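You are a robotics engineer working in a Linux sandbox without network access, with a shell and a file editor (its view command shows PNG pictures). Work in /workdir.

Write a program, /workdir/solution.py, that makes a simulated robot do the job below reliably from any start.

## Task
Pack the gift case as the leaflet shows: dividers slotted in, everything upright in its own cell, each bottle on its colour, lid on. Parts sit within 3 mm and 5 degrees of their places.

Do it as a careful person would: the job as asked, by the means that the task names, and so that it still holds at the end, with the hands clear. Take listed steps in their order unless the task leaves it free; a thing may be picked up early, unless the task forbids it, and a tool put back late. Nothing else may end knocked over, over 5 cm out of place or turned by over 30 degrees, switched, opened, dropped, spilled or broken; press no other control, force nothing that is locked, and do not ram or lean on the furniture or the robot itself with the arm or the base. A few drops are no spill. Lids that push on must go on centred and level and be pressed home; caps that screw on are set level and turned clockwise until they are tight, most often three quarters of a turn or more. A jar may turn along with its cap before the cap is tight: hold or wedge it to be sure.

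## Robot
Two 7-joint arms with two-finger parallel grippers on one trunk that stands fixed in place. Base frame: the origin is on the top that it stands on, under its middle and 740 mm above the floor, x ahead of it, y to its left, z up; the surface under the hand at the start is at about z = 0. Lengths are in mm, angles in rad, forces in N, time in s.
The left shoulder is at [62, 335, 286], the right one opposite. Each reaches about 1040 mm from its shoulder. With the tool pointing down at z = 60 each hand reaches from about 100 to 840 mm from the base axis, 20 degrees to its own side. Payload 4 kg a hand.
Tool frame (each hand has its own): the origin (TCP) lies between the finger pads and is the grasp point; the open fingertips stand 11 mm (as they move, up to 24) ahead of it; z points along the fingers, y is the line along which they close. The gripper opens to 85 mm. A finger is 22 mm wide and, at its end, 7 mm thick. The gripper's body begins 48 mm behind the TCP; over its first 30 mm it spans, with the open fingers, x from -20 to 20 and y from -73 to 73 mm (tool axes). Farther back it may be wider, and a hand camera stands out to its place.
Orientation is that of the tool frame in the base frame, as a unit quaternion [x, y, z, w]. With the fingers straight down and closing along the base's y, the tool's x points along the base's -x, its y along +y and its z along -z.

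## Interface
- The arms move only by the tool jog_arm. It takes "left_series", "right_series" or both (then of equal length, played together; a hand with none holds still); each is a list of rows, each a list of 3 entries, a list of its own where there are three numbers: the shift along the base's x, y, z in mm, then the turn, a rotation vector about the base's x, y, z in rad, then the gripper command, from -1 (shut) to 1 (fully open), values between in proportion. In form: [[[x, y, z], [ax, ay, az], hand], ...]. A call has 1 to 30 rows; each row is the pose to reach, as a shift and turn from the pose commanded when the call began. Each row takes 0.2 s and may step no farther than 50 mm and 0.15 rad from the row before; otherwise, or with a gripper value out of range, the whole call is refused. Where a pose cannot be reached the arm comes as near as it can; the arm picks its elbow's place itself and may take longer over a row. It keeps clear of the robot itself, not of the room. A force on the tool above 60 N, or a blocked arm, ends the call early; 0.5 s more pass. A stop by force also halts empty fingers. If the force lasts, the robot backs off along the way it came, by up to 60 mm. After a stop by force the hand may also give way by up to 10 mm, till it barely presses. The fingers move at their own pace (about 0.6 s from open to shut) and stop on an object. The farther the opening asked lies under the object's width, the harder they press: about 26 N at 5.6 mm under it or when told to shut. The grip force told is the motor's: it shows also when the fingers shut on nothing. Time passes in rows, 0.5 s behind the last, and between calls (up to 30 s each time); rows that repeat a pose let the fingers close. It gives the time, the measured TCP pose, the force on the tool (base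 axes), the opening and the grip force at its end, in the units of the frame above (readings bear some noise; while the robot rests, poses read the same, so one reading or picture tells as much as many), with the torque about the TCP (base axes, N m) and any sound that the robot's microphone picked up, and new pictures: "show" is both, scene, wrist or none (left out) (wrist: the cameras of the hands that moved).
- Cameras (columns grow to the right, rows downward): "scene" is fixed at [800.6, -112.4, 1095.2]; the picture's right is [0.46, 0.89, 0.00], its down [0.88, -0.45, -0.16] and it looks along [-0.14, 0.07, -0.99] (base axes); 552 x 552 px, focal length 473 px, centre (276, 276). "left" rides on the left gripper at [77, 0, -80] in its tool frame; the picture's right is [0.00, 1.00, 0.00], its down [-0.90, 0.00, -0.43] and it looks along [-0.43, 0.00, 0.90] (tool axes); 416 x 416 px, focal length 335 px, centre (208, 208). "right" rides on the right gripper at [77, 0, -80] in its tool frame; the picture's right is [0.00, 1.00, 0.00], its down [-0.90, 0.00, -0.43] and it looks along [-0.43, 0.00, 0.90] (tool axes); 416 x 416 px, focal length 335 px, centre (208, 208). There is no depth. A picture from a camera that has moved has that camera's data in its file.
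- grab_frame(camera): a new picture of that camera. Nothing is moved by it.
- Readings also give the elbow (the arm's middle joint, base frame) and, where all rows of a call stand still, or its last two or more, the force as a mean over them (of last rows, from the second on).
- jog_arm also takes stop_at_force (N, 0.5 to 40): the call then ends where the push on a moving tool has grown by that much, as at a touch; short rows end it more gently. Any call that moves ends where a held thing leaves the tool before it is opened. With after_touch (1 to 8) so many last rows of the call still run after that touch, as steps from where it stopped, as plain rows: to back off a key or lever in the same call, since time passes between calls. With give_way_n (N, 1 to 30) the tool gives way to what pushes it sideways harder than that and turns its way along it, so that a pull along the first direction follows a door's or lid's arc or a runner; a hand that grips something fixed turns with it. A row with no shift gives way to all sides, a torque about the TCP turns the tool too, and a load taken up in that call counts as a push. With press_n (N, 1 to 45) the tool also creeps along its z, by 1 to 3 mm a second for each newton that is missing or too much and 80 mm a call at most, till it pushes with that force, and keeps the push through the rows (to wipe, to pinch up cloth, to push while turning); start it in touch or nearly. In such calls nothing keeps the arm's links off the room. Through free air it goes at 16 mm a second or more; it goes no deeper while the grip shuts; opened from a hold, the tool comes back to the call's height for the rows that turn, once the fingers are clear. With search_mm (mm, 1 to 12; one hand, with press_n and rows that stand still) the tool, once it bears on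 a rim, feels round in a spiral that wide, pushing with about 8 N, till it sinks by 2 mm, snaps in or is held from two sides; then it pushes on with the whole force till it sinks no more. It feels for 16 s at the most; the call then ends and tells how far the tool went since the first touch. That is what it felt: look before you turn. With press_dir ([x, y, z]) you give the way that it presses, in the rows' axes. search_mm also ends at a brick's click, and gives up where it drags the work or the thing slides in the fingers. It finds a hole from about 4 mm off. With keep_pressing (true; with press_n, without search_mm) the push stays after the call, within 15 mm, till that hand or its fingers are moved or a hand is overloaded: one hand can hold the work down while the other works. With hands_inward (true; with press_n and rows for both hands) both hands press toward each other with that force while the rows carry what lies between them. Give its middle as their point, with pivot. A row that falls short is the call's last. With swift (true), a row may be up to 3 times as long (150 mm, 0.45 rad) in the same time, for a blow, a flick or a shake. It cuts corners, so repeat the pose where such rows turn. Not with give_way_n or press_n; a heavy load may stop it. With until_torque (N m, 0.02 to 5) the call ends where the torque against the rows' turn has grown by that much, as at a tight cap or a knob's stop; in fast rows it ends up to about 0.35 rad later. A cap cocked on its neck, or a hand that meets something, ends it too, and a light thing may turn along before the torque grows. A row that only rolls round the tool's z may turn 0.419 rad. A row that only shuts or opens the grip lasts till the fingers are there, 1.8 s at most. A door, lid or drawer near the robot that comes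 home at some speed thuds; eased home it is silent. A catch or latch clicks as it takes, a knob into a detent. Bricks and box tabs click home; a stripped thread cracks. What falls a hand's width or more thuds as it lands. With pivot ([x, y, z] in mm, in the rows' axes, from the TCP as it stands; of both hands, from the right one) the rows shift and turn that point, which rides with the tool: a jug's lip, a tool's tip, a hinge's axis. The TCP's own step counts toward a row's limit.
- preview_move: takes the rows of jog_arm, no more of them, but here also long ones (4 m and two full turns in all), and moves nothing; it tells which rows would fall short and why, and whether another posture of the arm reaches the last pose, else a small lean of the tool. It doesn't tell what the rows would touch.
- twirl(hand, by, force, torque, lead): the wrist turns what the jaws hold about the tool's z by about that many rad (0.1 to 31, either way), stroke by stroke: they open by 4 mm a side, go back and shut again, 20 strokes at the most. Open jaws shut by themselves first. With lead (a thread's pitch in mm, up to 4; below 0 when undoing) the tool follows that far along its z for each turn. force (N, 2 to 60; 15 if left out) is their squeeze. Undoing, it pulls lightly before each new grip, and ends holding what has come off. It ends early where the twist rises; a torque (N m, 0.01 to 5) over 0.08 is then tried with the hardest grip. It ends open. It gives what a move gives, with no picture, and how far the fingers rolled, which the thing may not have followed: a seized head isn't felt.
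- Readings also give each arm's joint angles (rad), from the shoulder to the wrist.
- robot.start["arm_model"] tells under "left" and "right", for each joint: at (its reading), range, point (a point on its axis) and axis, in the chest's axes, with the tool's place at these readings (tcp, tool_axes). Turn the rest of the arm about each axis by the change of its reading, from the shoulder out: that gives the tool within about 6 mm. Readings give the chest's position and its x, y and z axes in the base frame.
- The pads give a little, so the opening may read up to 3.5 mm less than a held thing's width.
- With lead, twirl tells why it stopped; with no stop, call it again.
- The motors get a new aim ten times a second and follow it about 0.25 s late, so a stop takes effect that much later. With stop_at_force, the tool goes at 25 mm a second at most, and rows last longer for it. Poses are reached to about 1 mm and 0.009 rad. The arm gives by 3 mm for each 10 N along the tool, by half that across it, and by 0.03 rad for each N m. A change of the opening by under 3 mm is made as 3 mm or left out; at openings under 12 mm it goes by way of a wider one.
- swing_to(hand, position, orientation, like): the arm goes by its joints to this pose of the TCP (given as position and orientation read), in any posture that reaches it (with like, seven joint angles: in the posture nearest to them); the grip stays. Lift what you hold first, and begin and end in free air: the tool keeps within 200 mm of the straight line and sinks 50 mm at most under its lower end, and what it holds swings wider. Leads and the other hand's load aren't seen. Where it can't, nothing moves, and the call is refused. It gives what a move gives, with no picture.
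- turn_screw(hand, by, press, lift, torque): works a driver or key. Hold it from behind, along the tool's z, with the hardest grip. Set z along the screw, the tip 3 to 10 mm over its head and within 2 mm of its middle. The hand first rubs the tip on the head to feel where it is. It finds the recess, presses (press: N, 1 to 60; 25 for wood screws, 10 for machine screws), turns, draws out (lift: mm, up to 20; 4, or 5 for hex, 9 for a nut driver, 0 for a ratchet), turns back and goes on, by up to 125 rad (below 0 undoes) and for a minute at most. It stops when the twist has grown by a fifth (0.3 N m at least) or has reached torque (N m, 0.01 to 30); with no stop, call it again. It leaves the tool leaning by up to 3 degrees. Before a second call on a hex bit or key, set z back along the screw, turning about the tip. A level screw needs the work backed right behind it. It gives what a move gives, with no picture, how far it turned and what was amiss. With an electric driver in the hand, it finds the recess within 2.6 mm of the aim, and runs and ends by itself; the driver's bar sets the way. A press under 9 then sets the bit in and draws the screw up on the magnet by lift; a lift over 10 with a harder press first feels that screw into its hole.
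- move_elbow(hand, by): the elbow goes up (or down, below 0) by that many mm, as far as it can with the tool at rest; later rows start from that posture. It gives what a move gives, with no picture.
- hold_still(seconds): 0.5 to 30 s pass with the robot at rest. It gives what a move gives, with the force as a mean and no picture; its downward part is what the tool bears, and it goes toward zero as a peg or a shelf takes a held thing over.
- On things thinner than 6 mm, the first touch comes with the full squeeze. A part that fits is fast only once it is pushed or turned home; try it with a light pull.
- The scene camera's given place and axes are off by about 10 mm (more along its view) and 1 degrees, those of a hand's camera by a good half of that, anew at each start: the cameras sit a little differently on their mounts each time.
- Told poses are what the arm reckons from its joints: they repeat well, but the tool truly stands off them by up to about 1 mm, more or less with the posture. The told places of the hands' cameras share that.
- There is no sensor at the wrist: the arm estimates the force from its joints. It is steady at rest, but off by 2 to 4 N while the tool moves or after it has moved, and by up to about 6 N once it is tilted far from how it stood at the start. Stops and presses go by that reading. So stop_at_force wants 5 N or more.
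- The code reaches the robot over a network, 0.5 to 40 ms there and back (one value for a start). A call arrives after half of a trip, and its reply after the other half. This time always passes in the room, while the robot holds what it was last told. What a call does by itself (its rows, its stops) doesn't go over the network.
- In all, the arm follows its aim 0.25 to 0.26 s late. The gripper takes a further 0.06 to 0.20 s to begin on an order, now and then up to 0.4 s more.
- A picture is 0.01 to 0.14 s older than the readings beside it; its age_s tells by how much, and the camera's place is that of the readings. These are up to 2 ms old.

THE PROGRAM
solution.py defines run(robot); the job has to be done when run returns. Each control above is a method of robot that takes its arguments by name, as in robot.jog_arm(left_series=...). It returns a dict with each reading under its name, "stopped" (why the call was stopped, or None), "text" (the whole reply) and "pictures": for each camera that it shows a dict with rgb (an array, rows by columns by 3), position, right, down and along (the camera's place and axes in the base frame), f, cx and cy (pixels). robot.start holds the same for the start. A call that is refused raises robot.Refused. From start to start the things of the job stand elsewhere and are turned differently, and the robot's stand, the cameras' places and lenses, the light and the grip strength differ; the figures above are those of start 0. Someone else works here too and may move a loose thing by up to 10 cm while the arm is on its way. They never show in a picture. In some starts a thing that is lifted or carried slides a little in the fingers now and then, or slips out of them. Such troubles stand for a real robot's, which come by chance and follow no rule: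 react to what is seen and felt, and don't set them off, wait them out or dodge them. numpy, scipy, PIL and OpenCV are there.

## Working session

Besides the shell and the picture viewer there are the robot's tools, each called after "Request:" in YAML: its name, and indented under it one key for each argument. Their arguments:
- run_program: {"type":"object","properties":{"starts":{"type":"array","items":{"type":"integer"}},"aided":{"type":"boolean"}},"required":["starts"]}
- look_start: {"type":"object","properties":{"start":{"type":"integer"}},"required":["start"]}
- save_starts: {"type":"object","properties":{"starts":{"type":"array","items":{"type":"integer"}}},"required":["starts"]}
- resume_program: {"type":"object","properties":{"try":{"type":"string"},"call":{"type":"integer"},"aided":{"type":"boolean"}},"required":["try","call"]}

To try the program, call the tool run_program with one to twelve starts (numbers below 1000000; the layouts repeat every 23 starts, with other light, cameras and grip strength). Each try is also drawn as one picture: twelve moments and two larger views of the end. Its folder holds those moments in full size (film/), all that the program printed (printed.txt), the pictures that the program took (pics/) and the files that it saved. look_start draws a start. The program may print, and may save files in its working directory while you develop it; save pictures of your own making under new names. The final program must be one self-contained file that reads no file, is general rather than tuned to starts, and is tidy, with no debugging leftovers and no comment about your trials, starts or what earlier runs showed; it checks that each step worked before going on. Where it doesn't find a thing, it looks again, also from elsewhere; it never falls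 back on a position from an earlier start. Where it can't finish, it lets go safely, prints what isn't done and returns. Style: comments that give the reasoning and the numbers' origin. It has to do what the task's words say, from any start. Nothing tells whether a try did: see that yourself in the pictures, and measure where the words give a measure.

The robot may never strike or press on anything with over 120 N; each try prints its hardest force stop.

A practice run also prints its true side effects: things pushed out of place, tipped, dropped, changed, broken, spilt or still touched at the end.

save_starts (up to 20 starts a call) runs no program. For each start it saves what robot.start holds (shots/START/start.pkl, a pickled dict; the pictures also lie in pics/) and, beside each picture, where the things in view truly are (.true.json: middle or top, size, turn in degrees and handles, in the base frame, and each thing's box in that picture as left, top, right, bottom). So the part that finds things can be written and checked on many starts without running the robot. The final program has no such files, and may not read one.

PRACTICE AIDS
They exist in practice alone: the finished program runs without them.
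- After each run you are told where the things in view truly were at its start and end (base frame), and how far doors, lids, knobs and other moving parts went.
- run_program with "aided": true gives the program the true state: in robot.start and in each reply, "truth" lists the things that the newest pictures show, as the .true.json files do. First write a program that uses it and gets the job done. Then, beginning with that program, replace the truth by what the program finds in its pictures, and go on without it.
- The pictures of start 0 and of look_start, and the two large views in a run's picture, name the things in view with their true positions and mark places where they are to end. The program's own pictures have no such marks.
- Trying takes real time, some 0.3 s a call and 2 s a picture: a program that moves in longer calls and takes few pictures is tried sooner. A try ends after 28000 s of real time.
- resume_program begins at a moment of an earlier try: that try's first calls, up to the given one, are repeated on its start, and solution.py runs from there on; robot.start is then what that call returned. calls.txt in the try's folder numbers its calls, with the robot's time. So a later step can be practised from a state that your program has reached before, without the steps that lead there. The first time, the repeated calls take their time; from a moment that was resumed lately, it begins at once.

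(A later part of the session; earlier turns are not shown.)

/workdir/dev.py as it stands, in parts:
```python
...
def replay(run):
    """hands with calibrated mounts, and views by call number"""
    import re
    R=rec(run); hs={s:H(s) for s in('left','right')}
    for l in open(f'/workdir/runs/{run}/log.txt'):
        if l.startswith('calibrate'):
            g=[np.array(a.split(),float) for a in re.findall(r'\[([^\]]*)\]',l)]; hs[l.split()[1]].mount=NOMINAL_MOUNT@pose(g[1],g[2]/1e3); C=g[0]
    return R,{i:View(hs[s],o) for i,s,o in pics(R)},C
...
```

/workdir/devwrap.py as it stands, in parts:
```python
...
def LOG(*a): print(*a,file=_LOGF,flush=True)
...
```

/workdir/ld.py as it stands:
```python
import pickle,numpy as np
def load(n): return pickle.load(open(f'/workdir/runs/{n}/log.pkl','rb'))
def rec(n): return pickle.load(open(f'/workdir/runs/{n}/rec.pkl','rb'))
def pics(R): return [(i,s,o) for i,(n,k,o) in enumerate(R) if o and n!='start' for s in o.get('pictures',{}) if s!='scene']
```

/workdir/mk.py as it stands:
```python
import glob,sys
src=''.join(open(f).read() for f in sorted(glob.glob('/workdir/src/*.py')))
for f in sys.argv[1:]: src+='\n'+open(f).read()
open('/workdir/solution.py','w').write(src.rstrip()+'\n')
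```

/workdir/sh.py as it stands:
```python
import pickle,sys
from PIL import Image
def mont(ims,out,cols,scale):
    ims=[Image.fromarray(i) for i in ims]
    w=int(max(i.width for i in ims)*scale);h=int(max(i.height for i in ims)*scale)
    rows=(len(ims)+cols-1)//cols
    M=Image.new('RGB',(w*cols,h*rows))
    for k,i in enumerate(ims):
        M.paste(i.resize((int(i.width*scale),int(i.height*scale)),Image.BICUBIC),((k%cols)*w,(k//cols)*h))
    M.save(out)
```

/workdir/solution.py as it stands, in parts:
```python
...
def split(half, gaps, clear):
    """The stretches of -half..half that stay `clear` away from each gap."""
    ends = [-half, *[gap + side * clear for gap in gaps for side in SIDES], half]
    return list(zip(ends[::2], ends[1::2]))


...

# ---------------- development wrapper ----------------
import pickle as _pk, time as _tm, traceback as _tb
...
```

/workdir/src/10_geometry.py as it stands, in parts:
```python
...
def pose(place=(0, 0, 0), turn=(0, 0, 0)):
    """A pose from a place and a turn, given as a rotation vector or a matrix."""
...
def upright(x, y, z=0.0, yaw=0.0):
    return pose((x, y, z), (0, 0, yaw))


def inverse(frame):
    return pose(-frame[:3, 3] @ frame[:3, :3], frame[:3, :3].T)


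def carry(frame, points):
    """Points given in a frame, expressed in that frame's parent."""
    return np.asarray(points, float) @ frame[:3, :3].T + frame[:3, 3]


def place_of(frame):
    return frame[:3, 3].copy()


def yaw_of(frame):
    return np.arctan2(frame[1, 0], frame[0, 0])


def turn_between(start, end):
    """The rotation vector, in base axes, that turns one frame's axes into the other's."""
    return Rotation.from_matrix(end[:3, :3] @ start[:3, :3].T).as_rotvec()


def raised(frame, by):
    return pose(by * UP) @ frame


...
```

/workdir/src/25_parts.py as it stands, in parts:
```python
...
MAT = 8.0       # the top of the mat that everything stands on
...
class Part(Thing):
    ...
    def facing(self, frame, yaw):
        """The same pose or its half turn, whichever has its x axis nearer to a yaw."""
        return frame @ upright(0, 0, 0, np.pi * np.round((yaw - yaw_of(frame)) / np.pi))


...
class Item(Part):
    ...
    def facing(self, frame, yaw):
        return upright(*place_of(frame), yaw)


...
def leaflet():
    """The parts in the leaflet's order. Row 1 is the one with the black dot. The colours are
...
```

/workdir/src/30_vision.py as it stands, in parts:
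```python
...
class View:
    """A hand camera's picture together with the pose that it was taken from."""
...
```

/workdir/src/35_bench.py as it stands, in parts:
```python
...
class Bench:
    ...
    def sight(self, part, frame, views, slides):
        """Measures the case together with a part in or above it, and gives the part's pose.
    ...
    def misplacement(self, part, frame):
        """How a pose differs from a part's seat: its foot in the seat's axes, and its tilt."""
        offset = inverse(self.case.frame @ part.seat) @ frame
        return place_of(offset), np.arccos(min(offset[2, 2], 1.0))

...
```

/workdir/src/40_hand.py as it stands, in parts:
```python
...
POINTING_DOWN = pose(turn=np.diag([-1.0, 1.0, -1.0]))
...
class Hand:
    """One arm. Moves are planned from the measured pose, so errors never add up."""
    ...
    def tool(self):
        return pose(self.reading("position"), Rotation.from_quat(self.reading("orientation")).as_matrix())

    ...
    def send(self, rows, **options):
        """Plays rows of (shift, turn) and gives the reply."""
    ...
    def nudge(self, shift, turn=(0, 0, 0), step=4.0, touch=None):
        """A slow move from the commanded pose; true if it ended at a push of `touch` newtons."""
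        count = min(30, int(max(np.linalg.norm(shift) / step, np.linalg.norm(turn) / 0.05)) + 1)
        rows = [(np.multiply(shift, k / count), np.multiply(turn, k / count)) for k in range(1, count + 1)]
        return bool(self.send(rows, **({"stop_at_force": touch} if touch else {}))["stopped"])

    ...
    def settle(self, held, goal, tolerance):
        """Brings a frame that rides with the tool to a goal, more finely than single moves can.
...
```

View /workdir/v/a.png

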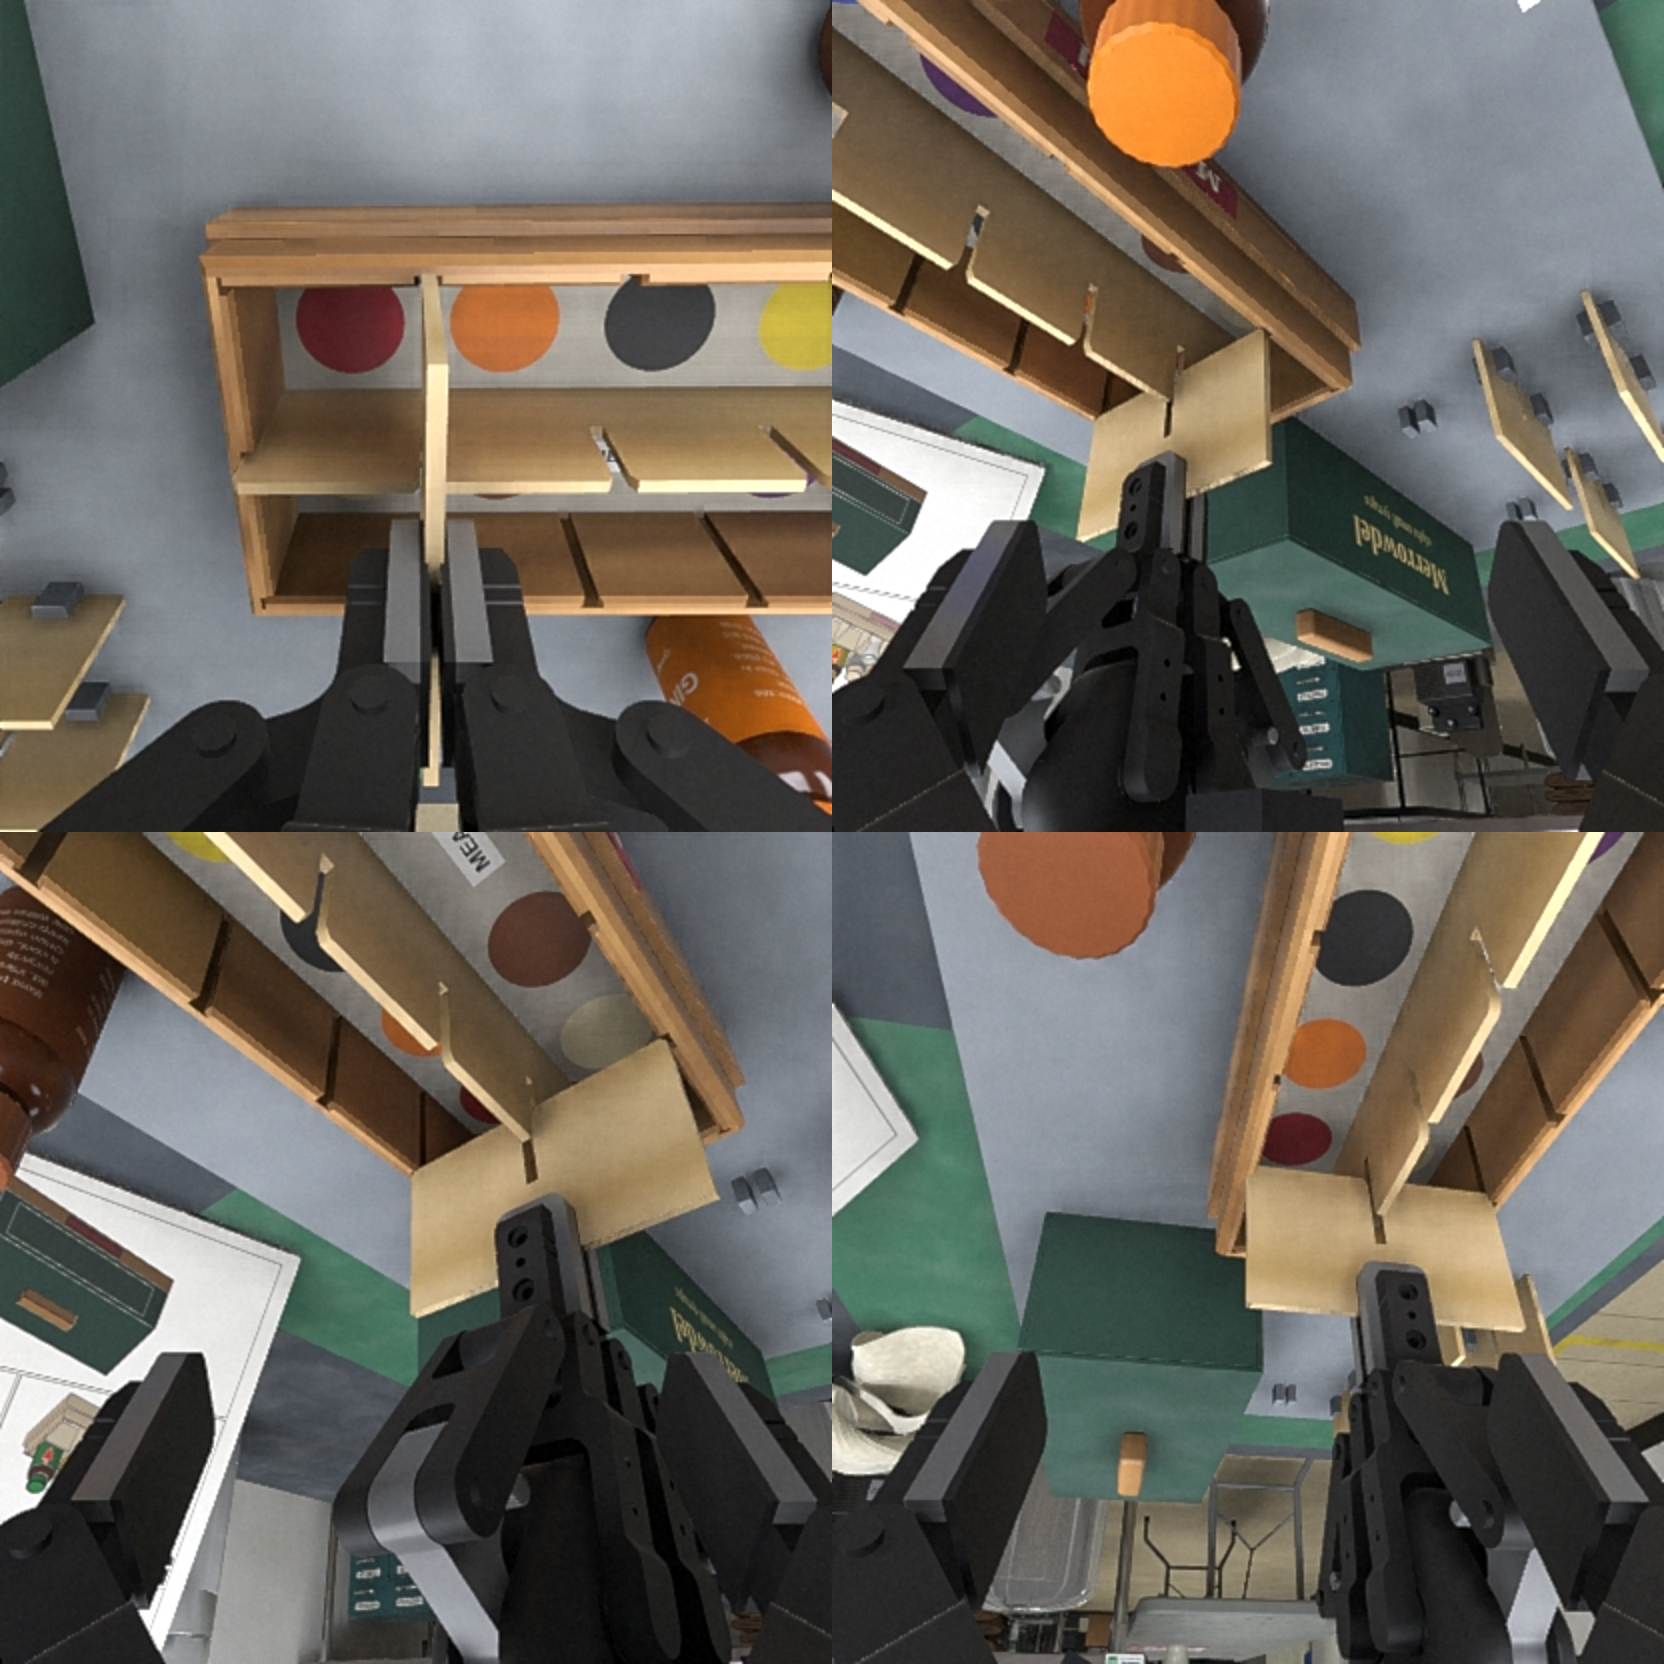

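```bash
cd /workdir && cat > t18.py <<'EOF'
from dev import *
R=rec('015_start29')
ims=[o['pictures'][s]['rgb'] for i,s,o in pics(R)]
c=lambda im,x,y,h=30: np.ascontiguousarray(im[y-h:y+h,x-h:x+h])
mont([c(ims[0],215,145),c(ims[0],215,243),c(ims[2],212,172),c(ims[3],332,108),c(ims[3],210,172),c(ims[4],208,172),c(ims[4],328,182),c(ims[4],272,185),c(ims[3],264,155)],'v/a.png',3,8)
EOF
python t18.py
```

```text
(no output)
```

View /workdir/v/a.png

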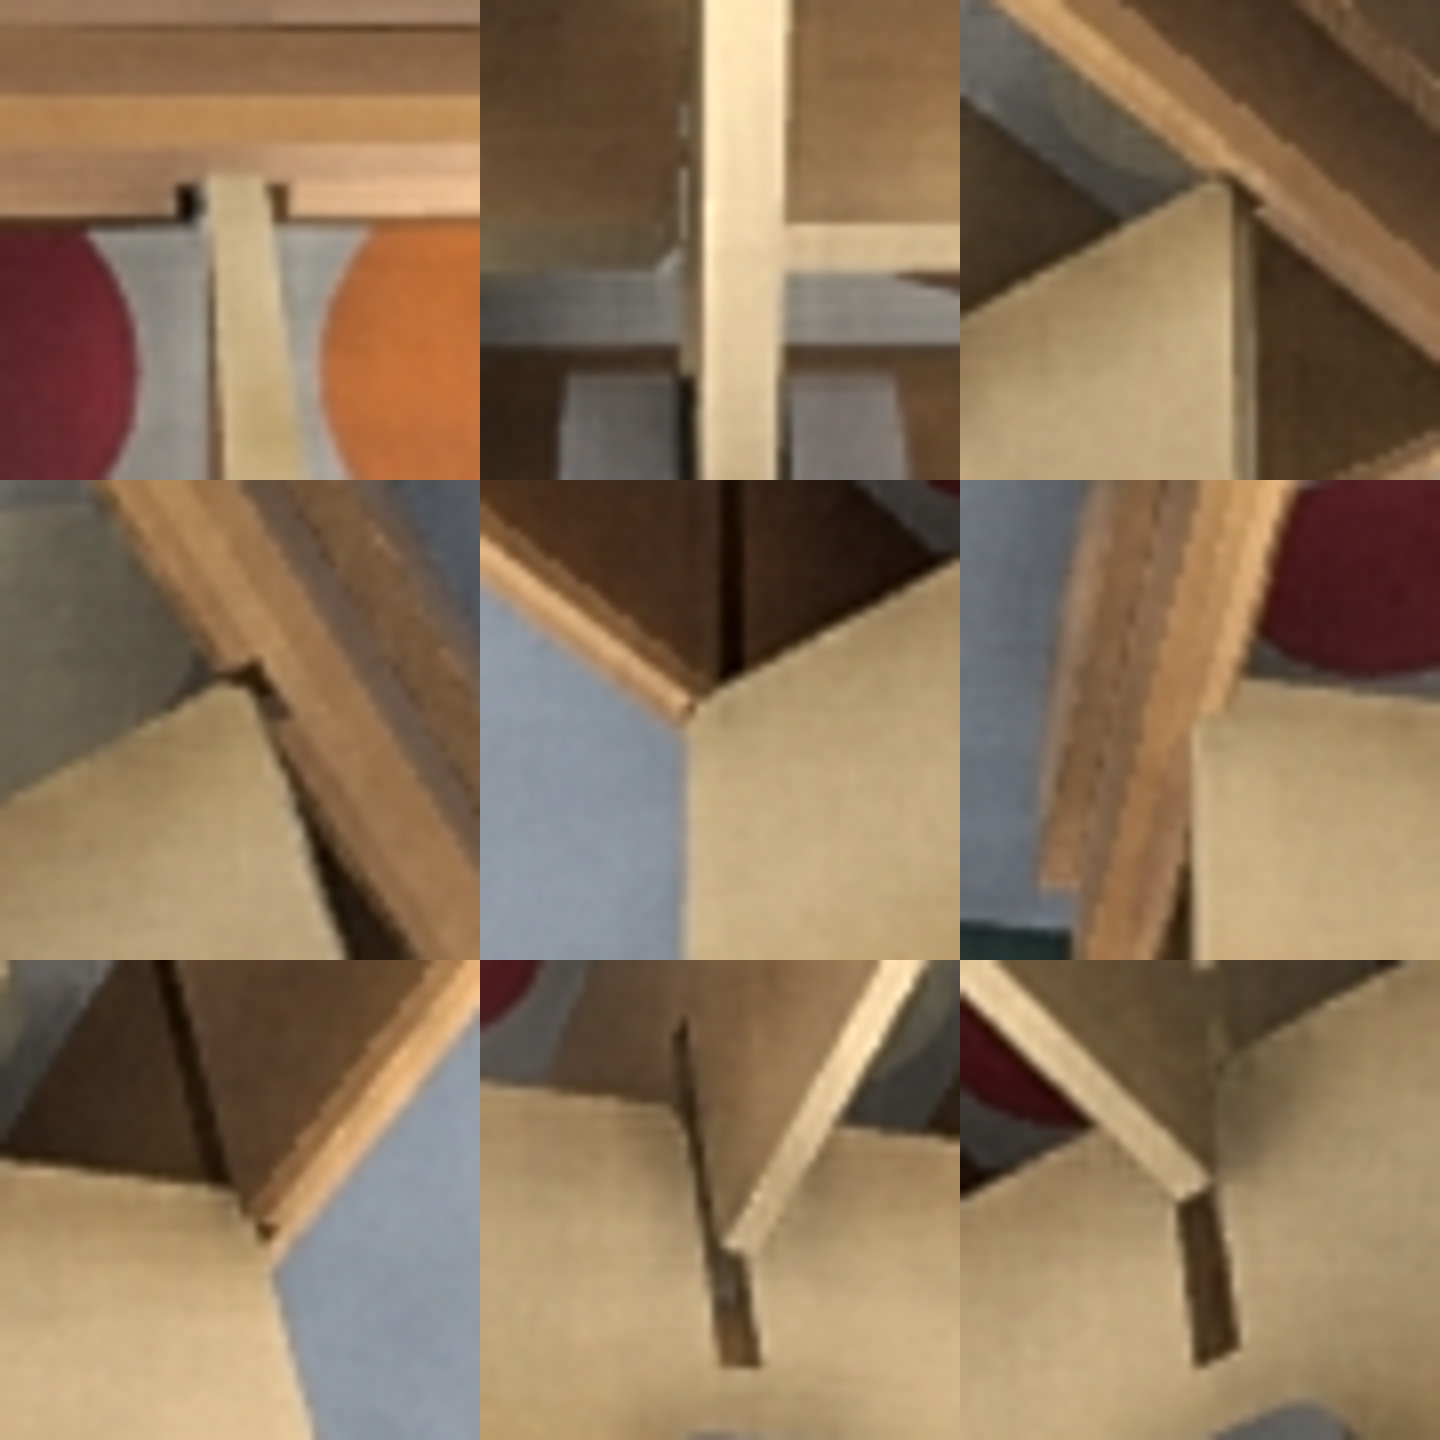

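```bash
cd /workdir && python - <<'EOF'
import json
print(json.load(open('shots/6/pics/000_scene.true.json'))['things'][:3])
EOF
cat > t18.py <<'EOF'
from dev import *
R0,V0,C=replay('014_start29')
hs={v.hand.side:v.hand for v in V0.values()}
R=rec('015_start29')
V={i:View(hs[s],o) for i,s,o in pics(R)}
b=Bench(); b.case.frame=upright(C[0],C[1],MAT,np.pi/2)
b.parts[0].packed=True; b.parts[0].frame=np.eye(4)
p=b.parts[1]
for k in (17,19,21,23):
    fr=p.facing(raised(b.case.frame@p.seat,42.3),np.pi)
    f=b.sight(p,fr,[V[16],V[k]],(0,))
    print(k,b.misplacement(p,f),turn_between(fr,f)*1e3)
for k in (17,19,21,23):
    fr=p.facing(raised(b.case.frame@p.seat,42.3),np.pi)
    f=b.sight(p,fr,[V[k]],(0,))
    print(k,b.misplacement(p,f),turn_between(fr,f)*1e3)
print(b.case.frame@p.seat)
EOF
python t18.py
```

```text
[{'name': 'long divider', 'centre': [560.0, -370.0, 36.0], 'size': [227.0, 3.0, 56.0], 'yaw': 90.0, 'tilt': 0, 'foot_top_z': [8.0, 64.0], 'box': [105, 322, 215, 414]}, {'name': 'short divider', 'centre': [660.0, -435.0, 36.0], 'size': [92.0, 3.0, 56.0], 'yaw': 90.0, 'tilt': 0, 'foot_top_z': [8.0, 64.0], 'box': [140, 397, 193, 451]}, {'name': 'short divider', 'centre': [660.0, -305.0, 36.0], 'size': [92.0, 3.0, 56.0], 'yaw': 90.0, 'tilt': 0, 'foot_top_z': [8.0, 64.0], 'box': [206, 351, 248, 401]}]
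sight 1 sup [0.93 0.83 0.91 0.84] [236  94 247 116] dcase [ 0.54 -0.11  0.58] 0.3 dpart [-0.15 -0.1   0.47] [ 9. -8. -9.]
17 (array([ 0.78,  0.2 , 42.19]), np.float64(0.01149737054683203)) [-8.54  7.69 -8.62]
sight 1 sup [0.93 0.84 0.86 0.98] [235  93 148 123] dcase [ 0.   -0.01  0.58] -0.0 dpart [ 0.36 -0.16  0.12] [  9. -10. -10.]
19 (array([ 0.85,  0.25, 41.85]), np.float64(0.013460208386638464)) [-8.93 10.07 -9.83]
sight 1 sup [0.93 0.82 0.97 0.9 ] [237  95 215 124] dcase [0.01 0.01 0.54] -0.2 dpart [ 0.82 -0.14  0.14] [  9.  -2. -10.]
21 (array([ 0.94,  0.29, 41.9 ]), np.float64(0.009126770028605433)) [-8.78  2.47 -9.85]
sight 1 sup [0.94 0.77 0.96 0.96] [237  97 208 132] dcase [-0.01  0.01  0.54] -0.1 dpart [ 0.78 -0.51 -3.68] [ 7.  3. -0.]
23 (array([ 0.64, -0.15, 38.08]), np.float64(0.00776769909967004)) [-7.3  -2.66 -0.41]
sight 1 sup [0.9  0.84] [247 176] dcase [-0.73 -0.14 -0.01] 1.5 dpart [ 0.83 -0.72  0.53] [ 10.  -6. -11.]
17 (array([ 0.51, -0.39, 42.85]), np.float64(0.011576414169783939)) [ -9.74   6.26 -10.73]
sight 1 sup [0.85 0.88] [148 176] dcase [0.37 0.03 0.15] -2.3 dpart [-0.22 -0.99  0.32] [ 11.  -8. -11.]
19 (array([ 0.37, -0.43, 42.48]), np.float64(0.013486849860766143)) [-11.04   7.74 -11.48]
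sight 1 sup [0.97 0.84] [215 178] dcase [0.12 0.12 0.15] 0.9 dpart [ 0.35 -0.28  0.05] [  3.  -7. -10.]
21 (array([ 0.88, -0.01, 42.21]), np.float64(0.008041500886422154)) [-3.    7.46 -9.81]
sight 5 sup [0.95 0.8 ] [209 168] dcase [ 0.38 -1.13  0.28] -0.7 dpart [ 0.97 -0.4  -1.73] [-23.  -3. -12.]
23 (array([ 1.42, -2.63, 40.31]), np.float64(0.022981704272315585)) [ 22.82   2.71 -11.59]
[[  -1.     -0.      0.    525.35]
 [   0.     -1.      0.   -149.49]
 [   0.      0.      1.     14.  ]
 [   0.      0.      0.      1.  ]]
```

```bash
cd /workdir && cat > e3.py <<'EOF'
def run(robot):
    rd=dict(robot.start); L,R=Hand(robot,'left',rd),Hand(robot,'right',rd)
    R.opening=0; L.opening=85
    Z=(0,0,0)
    for name,d in (('len',(1,0,0)),('cross',(0,1,0)),('len',(1,0,0))):
        LOG(name)
        st=place_of(R.tool)
        blocked=R.nudge((0,0,116.5-st[2]),step=1.0,touch=6)
        if blocked:
            R.send([((0,0,-2),Z)]*2)
            d=np.array(d,float)
            for s in (1,-2,2,-1):
                R.send([(s*d,Z)]*2)
        R.nudge(st-place_of(R.tool))
        R.settle(np.eye(4),pose(st,R.tool[:3,:3]),0.25)
EOF
python mk.py e3.py devwrap.py
```

```text
(no output)
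```

Request:
resume_program:
  try: "014_start29"
  call: 119

```text
start 29: the program ran to its end; ended at 311 s after 31 calls; force stops 0; side effects: gift short is still touched; picture: runs/016_start29/film.png
truly, at the start (base frame, mm): long divider middle [560.0, -370.0, 36.0], turned 90.0 degrees; short divider middle [660.0, -435.0, 36.0], turned 90.0 degrees; short divider middle [660.0, -305.0, 36.0], turned 90.0 degrees; short divider middle [610.0, -435.0, 36.0], turned 90.0 degrees; short divider middle [610.0, -305.0, 36.0], turned 90.0 degrees; cherry gift bottle middle [696.0, 235.0, 55.0], turned -12.0 degrees; ginger gift bottle middle [626.0, -47.0, 55.0], turned 9.0 degrees; lemon gift bottle middle [453.0, 260.0, 55.0], turned 20.0 degrees; mint gift bottle middle [646.0, 333.0, 55.0], turned 6.0 degrees; vanilla gift bottle middle [570.0, 215.0, 55.0], turned 161.0 degrees; cinnamon gift bottle middle [430.0, -30.0, 55.0], turned -101.0 degrees; elderberry gift bottle middle [635.0, 170.0, 55.0], turned 56.0 degrees; lavender gift bottle middle [391.0, 64.0, 55.0], turned -5.0 degrees; recipe tube middle [510.0, 334.0, 53.0], turned -107.0 degrees; bar measure middle [635.0, 240.0, 51.0], turned 90.0 degrees; gift case lid middle [450.0, -370.0, 56.0], turned 90.0 degrees
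truly, at the end (base frame, mm): long divider middle [525.0, -80.0, 42.0], turned -90.0 degrees; short divider middle [524.0, -147.0, 103.0], turned 179.0 degrees; short divider middle [660.0, -305.0, 36.0], turned 90.0 degrees; short divider middle [610.0, -435.0, 36.0], turned 90.0 degrees; short divider middle [610.0, -305.0, 36.0], turned 90.0 degrees; cherry gift bottle middle [696.0, 235.0, 55.0], turned -12.0 degrees; ginger gift bottle middle [626.0, -47.0, 55.0], turned 9.0 degrees; lemon gift bottle middle [453.0, 260.0, 55.0], turned 20.0 degrees; mint gift bottle middle [646.0, 333.0, 55.0], turned 6.0 degrees; vanilla gift bottle middle [570.0, 215.0, 55.0], turned 161.0 degrees; cinnamon gift bottle middle [430.0, -30.0, 55.0], turned -101.0 degrees; elderberry gift bottle middle [635.0, 170.0, 55.0], turned 56.0 degrees; lavender gift bottle middle [391.0, 64.0, 55.0], turned -5.0 degrees; bar measure middle [635.0, 240.0, 51.0], turned 90.0 degrees; gift case lid middle [450.0, -370.0, 56.0], turned 90.0 degrees; gift case middle [525.0, -80.0, 33.0], turned 90.0 degrees
```

```bash
cd /workdir && cut -c1-170 runs/016_start29/log.txt
```

```text
len
  #1 jog r 271.6 25 [524.9, -147.9, 120.8] F [1.2, 0.9, 0.1] w 2.9 {'stop_at_force': 6} stopped in row 25 (right hand): the force on the tool changed by as much as was as
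  #2 jog r 272.5 2 [524.9, -147.8, 120.8] F [0.2, 0.4, 3.5] w 2.9  
  #3 jog r 273.4 2 [525.1, -147.6, 120.8] F [-2.2, -0.1, 4.1] w 2.9  
  #4 jog r 274.3 2 [525.1, -147.6, 120.8] F [-0.2, -0.1, 4.0] w 2.9  
  #5 jog r 275.2 2 [525.2, -147.5, 120.8] F [-2.5, -0.2, 4.4] w 2.9  
  #6 jog r 276.1 2 [525.2, -147.5, 120.8] F [-0.1, 0.0, 3.8] w 2.9  
  #7 jog r 277.6 5 [525.4, -147.4, 138.4] F [1.0, 0.1, 0.7] w 2.9  
     settle [-0.2 -0.4  2.1] [0. 0. 0.]
  #8 jog r 278.7 3 [525.5, -148.2, 140.2] F [1.6, 1.1, 0.0] w 2.9  
     settle [-0.3  0.4  0.3] [0. 0. 0.]
  #9 jog r 279.8 3 [525.2, -148.1, 139.9] F [1.5, 1.4, 0.5] w 2.9  
     settle [0.  0.3 0.6] [0. 0. 0.]
  #10 jog r 280.9 3 [525.3, -148.1, 140.3] F [0.3, 0.8, 1.2] w 2.9  
     settle [-0.1  0.3  0.2] [0. 0. 0.]
  #11 jog r 282.0 3 [525.1, -148.2, 140.5] F [1.5, 1.1, 1.1] w 2.9  
     settle [0.1 0.4 0. ] [0. 0. 0.]
  #12 jog r 283.1 3 [525.6, -147.8, 140.1] F [0.5, 0.5, -1.2] w 2.9  
     settle [-0.4  0.   0.4] [0. 0. 0.]
  #13 jog r 284.2 3 [524.8, -147.3, 139.8] F [1.2, 1.2, 0.1] w 2.9  
cross
  #14 jog r 289.7 24 [525.2, -148.0, 120.5] F [1.4, 1.3, 1.2] w 2.9 {'stop_at_force': 6} stopped in row 24 (right hand): the force on the tool changed by as much as was a
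  #15 jog r 290.6 2 [525.2, -147.9, 120.5] F [0.4, 0.9, 4.8] w 2.9  
  #16 jog r 291.5 2 [525.2, -147.6, 120.5] F [1.4, 0.0, 4.9] w 2.9  
  #17 jog r 292.4 2 [525.2, -148.1, 120.5] F [1.1, 1.5, 4.0] w 2.9  
  #18 jog r 293.3 2 [524.9, -147.5, 120.5] F [-0.4, -1.5, 5.2] w 2.9  
  #19 jog r 294.2 2 [524.9, -147.6, 120.5] F [0.1, -0.4, 5.2] w 2.9  
  #20 jog r 295.7 5 [524.7, -147.2, 137.9] F [0.9, 1.3, 0.4] w 2.9  
     settle [ 0.1 -0.1  1.9] [0. 0. 0.]
  #21 jog r 296.8 3 [524.6, -147.3, 139.4] F [1.4, 1.1, 0.1] w 2.9  
     settle [0.2 0.  0.4] [0. 0. 0.]
len
  #22 jog r 302.0 23 [525.2, -147.5, 120.4] F [1.8, 1.7, 0.8] w 2.9 {'stop_at_force': 6} stopped in row 23 (right hand): the force on the tool changed by as much as was a
  #23 jog r 302.9 2 [525.2, -147.4, 120.4] F [0.7, 1.0, 4.6] w 2.9  
  #24 jog r 303.8 2 [525.3, -147.4, 120.4] F [0.9, 1.1, 4.4] w 2.9  
  #25 jog r 304.7 2 [525.2, -147.4, 120.4] F [3.2, 1.1, 3.9] w 2.9  
  #26 jog r 305.6 2 [525.2, -147.3, 120.4] F [0.7, 1.0, 4.4] w 2.9  
  #27 jog r 306.5 2 [525.2, -147.3, 120.4] F [0.8, 1.1, 4.4] w 2.9  
  #28 jog r 308.0 5 [524.1, -147.9, 137.9] F [0.0, 0.7, 0.2] w 2.9  
     settle [0.5 0.6 1.5] [0. 0. 0.]
  #29 jog r 309.1 3 [524.4, -146.8, 139.0] F [1.1, 0.3, 0.2] w 2.9  
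     settle [ 0.2 -0.5  0.4] [ 2.   -0.01 -0.01]
  #30 jog r 310.2 3 [525.0, -147.6, 138.6] F [2.2, 0.8, 0.0] w 2.9  
     settle [-0.4  0.3  0.8] [0. 0. 0.]
  #31 jog r 311.3 3 [524.5, -147.5, 139.3] F [0.0, 1.0, 0.7] w 2.9  
     settle [0.1 0.2 0.1] [0. 0. 0.]
```

```bash
cd /workdir && cat > t18.py <<'EOF'
from dev import *
R0,V,C=replay('014_start29')
print(C)
b=Bench(); b.case.frame=upright(C[0],C[1],MAT,np.pi/2)
b.parts[0].packed=True; b.parts[0].frame=np.eye(4)
p=b.parts[1]
for ks,h in (((110,111),110.7),((118,119),62),((122,123),66),((136,137),62.4)):
  print('tool yaw',ks,yaw_of(V[ks[0]].tool@POINTING_DOWN), R0[ks[0]][2]['right_orientation'])
  for y0 in (0,-0.01):
    fr=p.facing(raised(b.case.frame@p.seat,h),np.pi)@upright(0,0,0,y0)
    f=b.sight(p,fr,[V[k] for k in ks],(0,))
    print('   ',b.misplacement(p,f),turn_between(p.facing(b.case.frame@p.seat,np.pi),f)*1e3, (yaw_of(b.case.frame)-np.pi/2)*1e3)
R=rec('015_start29'); hs={v.hand.side:v.hand for v in V.values()}
W={i:View(hs[s],o) for i,s,o in pics(R)}
print(yaw_of(W[16].tool@POINTING_DOWN),[o['right_orientation'] for n,k,o in R[:17]])
EOF
python t18.py
```

```text
[524.7  -80.77   8.51   1.57]
tool yaw (110, 111) 0.010629066629683662 [-0.005, 1.0, 0.002, 0.001]
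sight 1 sup [0.95 0.89 0.96 0.96] [382  97 290 136] dcase [ 0.14 -0.1   0.49] -0.0 dpart [-0.41  0.03  0.26] [-9.  3. 12.]
    (array([ -0.42,  -0.5 , 110.48]), np.float64(0.009228229238888839)) [ 8.74 -2.96 12.  ] -0.0015441142915406658
sight 1 sup [0.95 0.92 0.96 0.95] [381  97 290 136] dcase [ 0.   -0.    0.49] 0.0 dpart [-0.25 -0.    0.19] [-8.  2. 20.]
    (array([ -0.35,  -0.39, 110.41]), np.float64(0.008235945383749268)) [ 7.99 -2.   10.15] 0.010176848439291675
tool yaw (118, 119) -0.011361909018497082 [0.006, 1.0, -0.004, -0.006]
sight 1 sup [0.96 0.98 0.95 0.86] [314  97 262 124] dcase [-0.07 -0.08  0.5 ] 0.0 dpart [ 0.07 -0.29  0.62] [-0. -3. -0.]
    (array([ 0.13, -0.38, 62.12]), np.float64(0.002653922232591029)) [ 0.3   2.64 -0.41] 0.02917335290120171
sight 1 sup [0.95 0.98 0.94 0.86] [314  97 262 124] dcase [-0.  -0.   0.5] 0.0 dpart [ 0.01 -0.34  0.59] [-0. -3.  9.]
    (array([ 0.17, -0.36, 62.09]), np.float64(0.003264682577314409)) [ 0.39  3.24 -1.09] 0.07662982500744597
tool yaw (122, 123) -0.011501358755466155 [0.006, 1.0, -0.004, -0.006]
sight 1 sup [0.93 0.98 0.94 0.87] [338  97 263 126] dcase [-0.14 -0.15  0.69] -0.0 dpart [ 0.12 -0.26  0.66] [-0. -3. -1.]
    (array([ 0.11, -0.43, 65.97]), np.float64(0.002808992809446624)) [ 0.34  2.79 -0.7 ] 0.05149271469173655
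sight 1 sup [0.92 0.98 0.94 0.87] [338  97 263 126] dcase [-0.  -0.   0.7] 0.0 dpart [-0.   -0.37  0.62] [-0. -4.  8.]
    (array([ 0.17, -0.39, 65.93]), np.float64(0.0037876489739212156)) [ 0.34  3.77 -1.67] 0.05324467148826173
tool yaw (136, 137) -0.011123534589594086 [0.006, 1.0, -0.004, -0.006]
sight 1 sup [0.94 0.98 0.94 0.84] [313  97 262 125] dcase [0.15 0.11 0.62] 0.1 dpart [-0.38 -0.03  0.72] [-0. -2. -0.]
    (array([-0.13,  0.08, 62.5 ]), np.float64(0.0016904628946185444)) [ 0.03  1.69 -0.41] 0.16338018200268145
sight 1 sup [0.94 0.98 0.94 0.84] [313  97 262 125] dcase [ 0.   -0.    0.61] 0.0 dpart [-0.21  0.11  0.69] [-0. -2.  9.]
    (array([-0.1 ,  0.1 , 62.48]), np.float64(0.0021765656616278798)) [ 0.16  2.17 -0.98] 0.196962046329352
-0.011306137878492968 [[0.006, 1.0, -0.004, -0.007], [0.006, 1.0, -0.004, -0.007], [0.006, 1.0, -0.004, -0.006], [0.006, 1.0, -0.004, -0.006], [0.006, 1.0, -0.004, -0.007], [0.006, 1.0, -0.004, -0.006], [0.006, 1.0, -0.004, -0.007], [0.006, 1.0, -0.004, -0.007], [0.006, 1.0, -0.004, -0.006], [0.006, 1.0, -0.004, -0.006], [0.006, 1.0, -0.005, -0.006], [0.006, 1.0, -0.005, -0.006], [0.006, 1.0, -0.005, -0.006], [0.006, 1.0, -0.005, -0.006], [0.006, 1.0, -0.005, -0.006], [0.006, 1.0, -0.005, -0.006], [0.006, 1.0, -0.005, -0.006]]
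```

```bash
cd /workdir && cat > cap.py <<'EOF'
"""replay a run's own solution on its recorded replies and store the arguments/results of sight()"""
import sys,pickle,numpy as np,inspect
run=sys.argv[1]
src=open(f'/workdir/runs/{run}/solution.py').read().split('# ---------------- development wrapper')[0]
G={'LOG':lambda *a:None}; exec(src,G)
R=pickle.load(open(f'/workdir/runs/{run}/rec.pkl','rb'))
class Fake:
    class Refused(Exception): pass
    def __init__(s): s.start=R[0][2]; s.n=0
    def __getattr__(s,name):
        def g(**kw):
            s.n+=1; assert R[s.n][0]==name,(s.n,name)
            o=dict(R[s.n][2]); o['n']=s.n; return o
        return g
vi=G['View'].__init__
def init(s,hand,reply): vi(s,hand,reply); s.n=reply['n']
G['View'].__init__=init
out=[]; B=G['Bench']; sight=B.sight
def state(b): return dict(case=b.case.frame.copy(),parts=[(None if p.frame is None else p.frame.copy(),p.packed) for p in b.parts])
def s2(b,part,frame,views,*a,**k):
    d=dict(run=run,caller=inspect.stack()[1].function,part=b.parts.index(part),name=part.name,frame=frame.copy(),views=[v.n for v in views],state=state(b),res=None,tool=views[0].tool)
    out.append(d); r=sight(b,part,frame,views,*a,**k); d['res']=r; d['case']=b.case.frame.copy(); return r
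B.sight=s2
try: G['run'](Fake())
except Exception as e: print(run,'ended',repr(e))
pickle.dump(out,open(f'/workdir/runs/{run}/sights.pkl','wb')); print(run,len(out))
EOF
nproc; for r in 013_start25 013_start26 013_start31 013_start41 014_start26 014_start29 014_start31 014_start41 012_start23 012_start24; do OMP_NUM_THREADS=1 OPENBLAS_NUM_THREADS=1 python cap.py $r > /tmp/cap_$r.txt 2>&1 & done; wait; cat /tmp/cap_*.txt | cut -c1-200
```

```text
2
Stopped: the measure does not sit right.
Not done: recipe tube, green bottle, yellow bottle, orange bottle, red bottle, blue bottle, purple bottle, brown bottle, cream bottle, lid.
012_start23 29
Stopped: the measure does not sit right.
Not done: recipe tube, green bottle, yellow bottle, orange bottle, red bottle, blue bottle, purple bottle, brown bottle, cream bottle, lid.
012_start24 28
Looking for the measure again: the measure is not where it was last seen.
Stopped: the measure could not be found.
Not done: measure, recipe tube, green bottle, yellow bottle, orange bottle, red bottle, blue bottle, purple bottle, brown bottle, cream bottle, lid.
013_start25 31
Looking for the measure again: the measure is not where it was last seen.
Stopped: the measure could not be found.
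Not done: measure, recipe tube, green bottle, yellow bottle, orange bottle, red bottle, blue bottle, purple bottle, brown bottle, cream bottle, lid.
013_start26 28
Stopped: the long divider does not go home.
Not done: long divider, short divider 1, short divider 2, short divider 3, short divider 4, measure, recipe tube, green bottle, yellow bottle, orange bottle, red bottle, blue bottle, purple bottle, br
013_start31 8
Looking for the measure again: the measure is not where it was last seen.
Stopped: the measure could not be found.
Not done: measure, recipe tube, green bottle, yellow bottle, orange bottle, red bottle, blue bottle, purple bottle, brown bottle, cream bottle, lid.
013_start41 28
Looking round: the case is not where it was last seen.
The case is packed and closed.
014_start26 97
Stopped: the short divider 1 does not go in.
Not done: short divider 1, short divider 2, short divider 3, short divider 4, measure, recipe tube, green bottle, yellow bottle, orange bottle, red bottle, blue bottle, purple bottle, brown bottle, cr
014_start29 18
Looking for the short divider 4 again: it slipped out of the fingers.
The case is packed and closed.
014_start31 83
Looking for the recipe tube again: the recipe tube is not where it was last seen.
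Stopped: the recipe tube could not be found.
Not done: recipe tube, green bottle, yellow bottle, orange bottle, red bottle, blue bottle, purple bottle, brown bottle, cream bottle, lid.
014_start41 31
```

```bash
cd /workdir && cat > t19.py <<'EOF'
from dev import *
np.set_printoptions(precision=1,suppress=True,linewidth=200)
for f in sorted(glob.glob('runs/01[34]*/sights.pkl')):
    S=pickle.load(open(f,'rb')); print(f)
    by={}
    for d in S:
        if d['caller']!='measure' or d['res'] is None: continue
        h=inverse(d['tool'])@d['res']
        n=h[:3,1]*np.sign(h[1,1]); z=-h[:3,2]
        top=carry(h,(0,0,leaflet()[d['part']].height-8)) if 0 else h[:3,3]+h[:3,2]*({'lid':88,'measure':78,'recipe tube':82}.get(d['name'],48 if 'divider' in d['name'] else 86))
        by.setdefault(d['name'],[]).append([top[0],top[1],top[2],z[1]*1e3,z[0]*1e3,n[0]*1e3])
    for k,v in by.items():
        v=np.array(v); print(f'  {k:16}',len(v),'grip pt',v[:,:3].mean(0),'roll,pivot,yaw',v[:,3:].mean(0),' sd',v.std(0))
EOF
python t19.py
```

```text
runs/013_start25/sights.pkl
  long divider     3 grip pt [ 1.5 -0.6 18.2] roll,pivot,yaw [  1.1 -10.7   0.6]  sd [0.1 0.  1.6 2.6 0.8 1.2]
  short divider 1  3 grip pt [ 0.5 -0.6 16.4] roll,pivot,yaw [ 4.4 -0.6  0.2]  sd [0.1 0.  0.2 0.6 2.3 1.2]
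  short divider 2  4 grip pt [ 0.5 -0.6 17.2] roll,pivot,yaw [ 4.2 -0.4  0. ]  sd [0.3 0.1 0.3 0.8 2.9 1.4]
  short divider 3  4 grip pt [-0.2 -0.4 16. ] roll,pivot,yaw [ 3.8 -2.7  4. ]  sd [0.  0.  0.1 0.7 1.9 0.3]
  short divider 4  3 grip pt [-0.2 -0.6 16.6] roll,pivot,yaw [ 5.7 -5.   1.1]  sd [0.3 0.  0.1 1.8 1.  0.4]
  measure          7 grip pt [ 2.4 -0.1 14.3] roll,pivot,yaw [  0.9 -28.   -0.2]  sd [0.4 0.1 2.2 1.  3.4 0.3]
runs/013_start26/sights.pkl
  long divider     4 grip pt [-4.9  0.2 17.2] roll,pivot,yaw [ 3.8 -0.2 -1.5]  sd [0.6 0.1 0.5 7.4 2.8 0.7]
  short divider 1  3 grip pt [ 0.2  0.1 16.4] roll,pivot,yaw [ 0.2  3.1 -2.1]  sd [0.1 0.  0.1 0.7 2.3 1.1]
  short divider 2  4 grip pt [ 0.2  0.1 16.9] roll,pivot,yaw [ 1.3  5.2 -0.1]  sd [0.1 0.1 0.1 0.6 1.7 1.4]
  short divider 3  5 grip pt [ 1.   0.1 17.6] roll,pivot,yaw [ 0.8  0.7 -2.4]  sd [0.2 0.  0.2 0.5 3.2 0.6]
  short divider 4  3 grip pt [ 0.5  0.2 16.5] roll,pivot,yaw [1.7 5.4 1.9]  sd [0.  0.  0.  0.9 1.9 0.2]
  measure          3 grip pt [ 2.  -0.5 12.7] roll,pivot,yaw [  8.  -29.7  -0.1]  sd [0.2 0.1 0.4 1.5 2.6 0.3]
runs/013_start31/sights.pkl
  long divider     5 grip pt [-2.   0.6 33.7] roll,pivot,yaw [-5.7 -9.1 -1.8]  sd [1.8 0.1 3.3 4.2 3.2 0.9]
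runs/013_start41/sights.pkl
  long divider     4 grip pt [-2.6  0.1 16.2] roll,pivot,yaw [-1.9 -2.5  2.3]  sd [0.6 0.  0.2 0.3 2.2 1.3]
  short divider 1  3 grip pt [ 0.2 -0.1 16.6] roll,pivot,yaw [ 3.2 -6.8 -0.6]  sd [0.1 0.1 0.1 1.7 2.5 1. ]
  short divider 2  4 grip pt [-0.1 -0.  16.5] roll,pivot,yaw [0.4 0.7 0.3]  sd [0.  0.1 0.2 1.9 1.8 1.9]
  short divider 3  4 grip pt [-0.2 -0.  16.6] roll,pivot,yaw [ 2.  -0.1 -0.5]  sd [0.  0.1 0.1 1.2 1.7 1.7]
  short divider 4  4 grip pt [-0.2  0.  22.8] roll,pivot,yaw [ 2.7 -2.2  1.2]  sd [0.  0.  0.1 2.2 1.2 0.6]
  measure          3 grip pt [ 3.4  0.4 10.9] roll,pivot,yaw [  1.8 -36.1  -0.1]  sd [0.6 0.1 1.1 1.4 4.1 1.6]
runs/014_start26/sights.pkl
  long divider     4 grip pt [-0.3 -0.1 16.2] roll,pivot,yaw [-2.9 -4.1 -0.5]  sd [0.  0.  0.2 3.3 1.6 0.4]
  short divider 1  3 grip pt [ 0.3 -0.2 17.1] roll,pivot,yaw [ 1.2  6.9 -2.3]  sd [0.1 0.  0.1 0.7 3.  0.3]
  short divider 2  3 grip pt [ 0.6 -0.2 17. ] roll,pivot,yaw [ 1.6  5.2 -1.9]  sd [0.  0.  0.2 0.6 0.8 1.1]
  short divider 3  4 grip pt [ 0.4 -0.2 16.6] roll,pivot,yaw [ 1.9  8.8 -2. ]  sd [0.1 0.  0.1 0.3 2.2 1.1]
  short divider 4  3 grip pt [ 0.3 -0.1 17.1] roll,pivot,yaw [1.7 0.9 0.3]  sd [0.  0.1 0.2 0.6 1.3 1.1]
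  measure          3 grip pt [ 1.  -0.2 14.3] roll,pivot,yaw [ -5.6 -16.7  -0. ]  sd [0.4 0.1 0.6 1.8 6.8 0.1]
  recipe tube      6 grip pt [-2.8 -0.3 17.3] roll,pivot,yaw [13.2 21.8  0.2]  sd [0.7 0.  0.4 4.3 3.5 1.2]
  green bottle     7 grip pt [ 0.6 -0.2 13.6] roll,pivot,yaw [ 5.5 -9.6 -1.7]  sd [0.2 0.  0.2 3.9 4.4 0.4]
  yellow bottle    5 grip pt [ 0.3 -0.2 13.8] roll,pivot,yaw [11.5 -6.5  0.2]  sd [0.2 0.  0.2 1.6 6.2 1. ]
  orange bottle    9 grip pt [ 1.5 -0.2 14.4] roll,pivot,yaw [  9.9 -15.2  -1.2]  sd [0.1 0.1 0.1 0.8 8.5 1.1]
  red bottle       3 grip pt [ 1.4 -0.3 14.3] roll,pivot,yaw [ 4.1 -8.7 -2.3]  sd [0.1 0.1 0.3 1.8 1.2 0.2]
  blue bottle      4 grip pt [ 1.1 -0.3 13.8] roll,pivot,yaw [10.1 -4.9  0. ]  sd [0.2 0.1 0.2 2.7 5.7 0.2]
  purple bottle    3 grip pt [ 0.9 -0.2 14.5] roll,pivot,yaw [ 7.4 -1.7  1.3]  sd [0.3 0.  0.3 1.  6.6 0.2]
  brown bottle     7 grip pt [ 1.1 -0.1 14.6] roll,pivot,yaw [-1.1 -3.9 -2.1]  sd [0.5 0.  0.3 4.9 1.1 0.4]
  cream bottle     9 grip pt [ 1.  -0.3 13.8] roll,pivot,yaw [ 7.3 -0.3 -0.7]  sd [0.3 0.  0.3 2.1 3.7 0.5]
  lid              3 grip pt [ 0.3 -0.1 17. ] roll,pivot,yaw [-4.  -3.9 -1.9]  sd [0.1 0.  0.  1.2 0.2 0.2]
runs/014_start29/sights.pkl
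  long divider     3 grip pt [-5.  -0.6 16.5] roll,pivot,yaw [ 3.3 -2.3 -0.2]  sd [0.  0.  0.1 0.1 0.8 0.4]
  short divider 1  14 grip pt [ 0.1 -0.2 16.3] roll,pivot,yaw [ 10.6 -12.8  10.9]  sd [0.  0.  0.1 0.4 0.8 0.4]
runs/014_start31/sights.pkl
  long divider     3 grip pt [-0.5 -0.2 16.7] roll,pivot,yaw [ 0.4 -0.6  0.6]  sd [0.  0.  0.1 0.2 0.5 0.4]
  short divider 1  5 grip pt [ 0.6 -0.2 16.8] roll,pivot,yaw [ 1.1 -0.6 -0.8]  sd [0.  0.  0.1 0.3 0.9 0.3]
  short divider 2  3 grip pt [ 0.7 -0.3 16.9] roll,pivot,yaw [ 1.6 -0.9 -1. ]  sd [0.  0.  0.2 0.2 0.6 0. ]
  short divider 3  3 grip pt [ 0.2 -0.3 16.8] roll,pivot,yaw [ 1.6  5.4 -0.2]  sd [0.  0.  0.2 0.3 0.4 0.5]
  short divider 4  3 grip pt [-0.  -0.2 18.5] roll,pivot,yaw [ 1.7 -1.8 -0.1]  sd [0.  0.  1.4 0.  0.2 0.6]
  measure          3 grip pt [ 2.3 -0.1 13.6] roll,pivot,yaw [ -6.6 -13.6   0.2]  sd [0.1 0.  0.1 0.3 0.2 0.3]
  recipe tube      4 grip pt [ 0.8 -0.1 15.2] roll,pivot,yaw [  8.  -23.   -2.4]  sd [0.3 0.  0.4 1.6 4.5 0.2]
  green bottle     3 grip pt [ 0.3 -0.1 14.3] roll,pivot,yaw [-0.1 -4.1 -1.3]  sd [0.1 0.  0.2 0.1 3.8 0.2]
  yellow bottle    4 grip pt [ 1.3 -0.1 14.4] roll,pivot,yaw [ 4.3 -3.8  0.5]  sd [0.1 0.  0.1 0.7 4.3 0.9]
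  orange bottle    3 grip pt [-1.3 -0.3 13.3] roll,pivot,yaw [  0.5 -98.3  -2.7]  sd [0.2 0.1 0.4 1.  4.3 0.1]
  red bottle       6 grip pt [ 0.6 -0.3 13.7] roll,pivot,yaw [ 8.7 -4.9 -1.7]  sd [0.5 0.2 0.4 4.8 7.2 1.5]
  blue bottle      6 grip pt [ 0.2 -0.1 14.7] roll,pivot,yaw [ 1.4 -5.1 -1.3]  sd [0.3 0.  0.2 2.5 5.7 0.6]
  purple bottle    3 grip pt [ 0.2 -0.1 14.4] roll,pivot,yaw [ 7.8  3.1 -1.5]  sd [0.1 0.  0.2 0.5 1.6 0.1]
  brown bottle     3 grip pt [ 0.7 -0.3 14.1] roll,pivot,yaw [ 1.6 -2.2 -1.1]  sd [0.1 0.1 0.1 0.4 5.2 0.1]
  cream bottle     7 grip pt [ 1.1 -0.3 13.4] roll,pivot,yaw [ 2.   0.1 -0.9]  sd [0.2 0.1 0.3 3.3 4.6 0.4]
  lid              4 grip pt [-0.5 -0.1 16.5] roll,pivot,yaw [-1.9 -2.3  0. ]  sd [0.1 0.  0.  0.6 0.3 0.1]
runs/014_start41/sights.pkl
  long divider     3 grip pt [ 0.9  0.5 16.9] roll,pivot,yaw [-3.5  2.7  2.6]  sd [0.1 0.  0.2 0.1 2.6 0.6]
  short divider 1  4 grip pt [ 0.3  0.3 16. ] roll,pivot,yaw [ 0.7 -0.5 -1. ]  sd [0.3 0.1 0.2 0.4 1.5 1.5]
  short divider 2  3 grip pt [ 0.4  0.4 20. ] roll,pivot,yaw [-1.1 -1.  -1.2]  sd [0.  0.  0.2 0.7 1.3 1. ]
  short divider 3  3 grip pt [-0.1  0.4 16.8] roll,pivot,yaw [-0.4 -0.  -0.8]  sd [0.  0.  0.2 1.7 1.3 0.7]
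  short divider 4  4 grip pt [ 0.   0.4 16.8] roll,pivot,yaw [ 0.3  0.1 -0. ]  sd [0.  0.1 0.1 0.9 2.2 2.3]
  measure          4 grip pt [ 1.6  0.3 13.2] roll,pivot,yaw [ 8.  -7.9 -0.6]  sd [0.1 0.  0.2 0.5 0.6 0.1]
  recipe tube      3 grip pt [-2.4  0.5 17.5] roll,pivot,yaw [ 0.6 22.4  0.5]  sd [0.3 0.1 0.6 3.3 1.  0.6]
```

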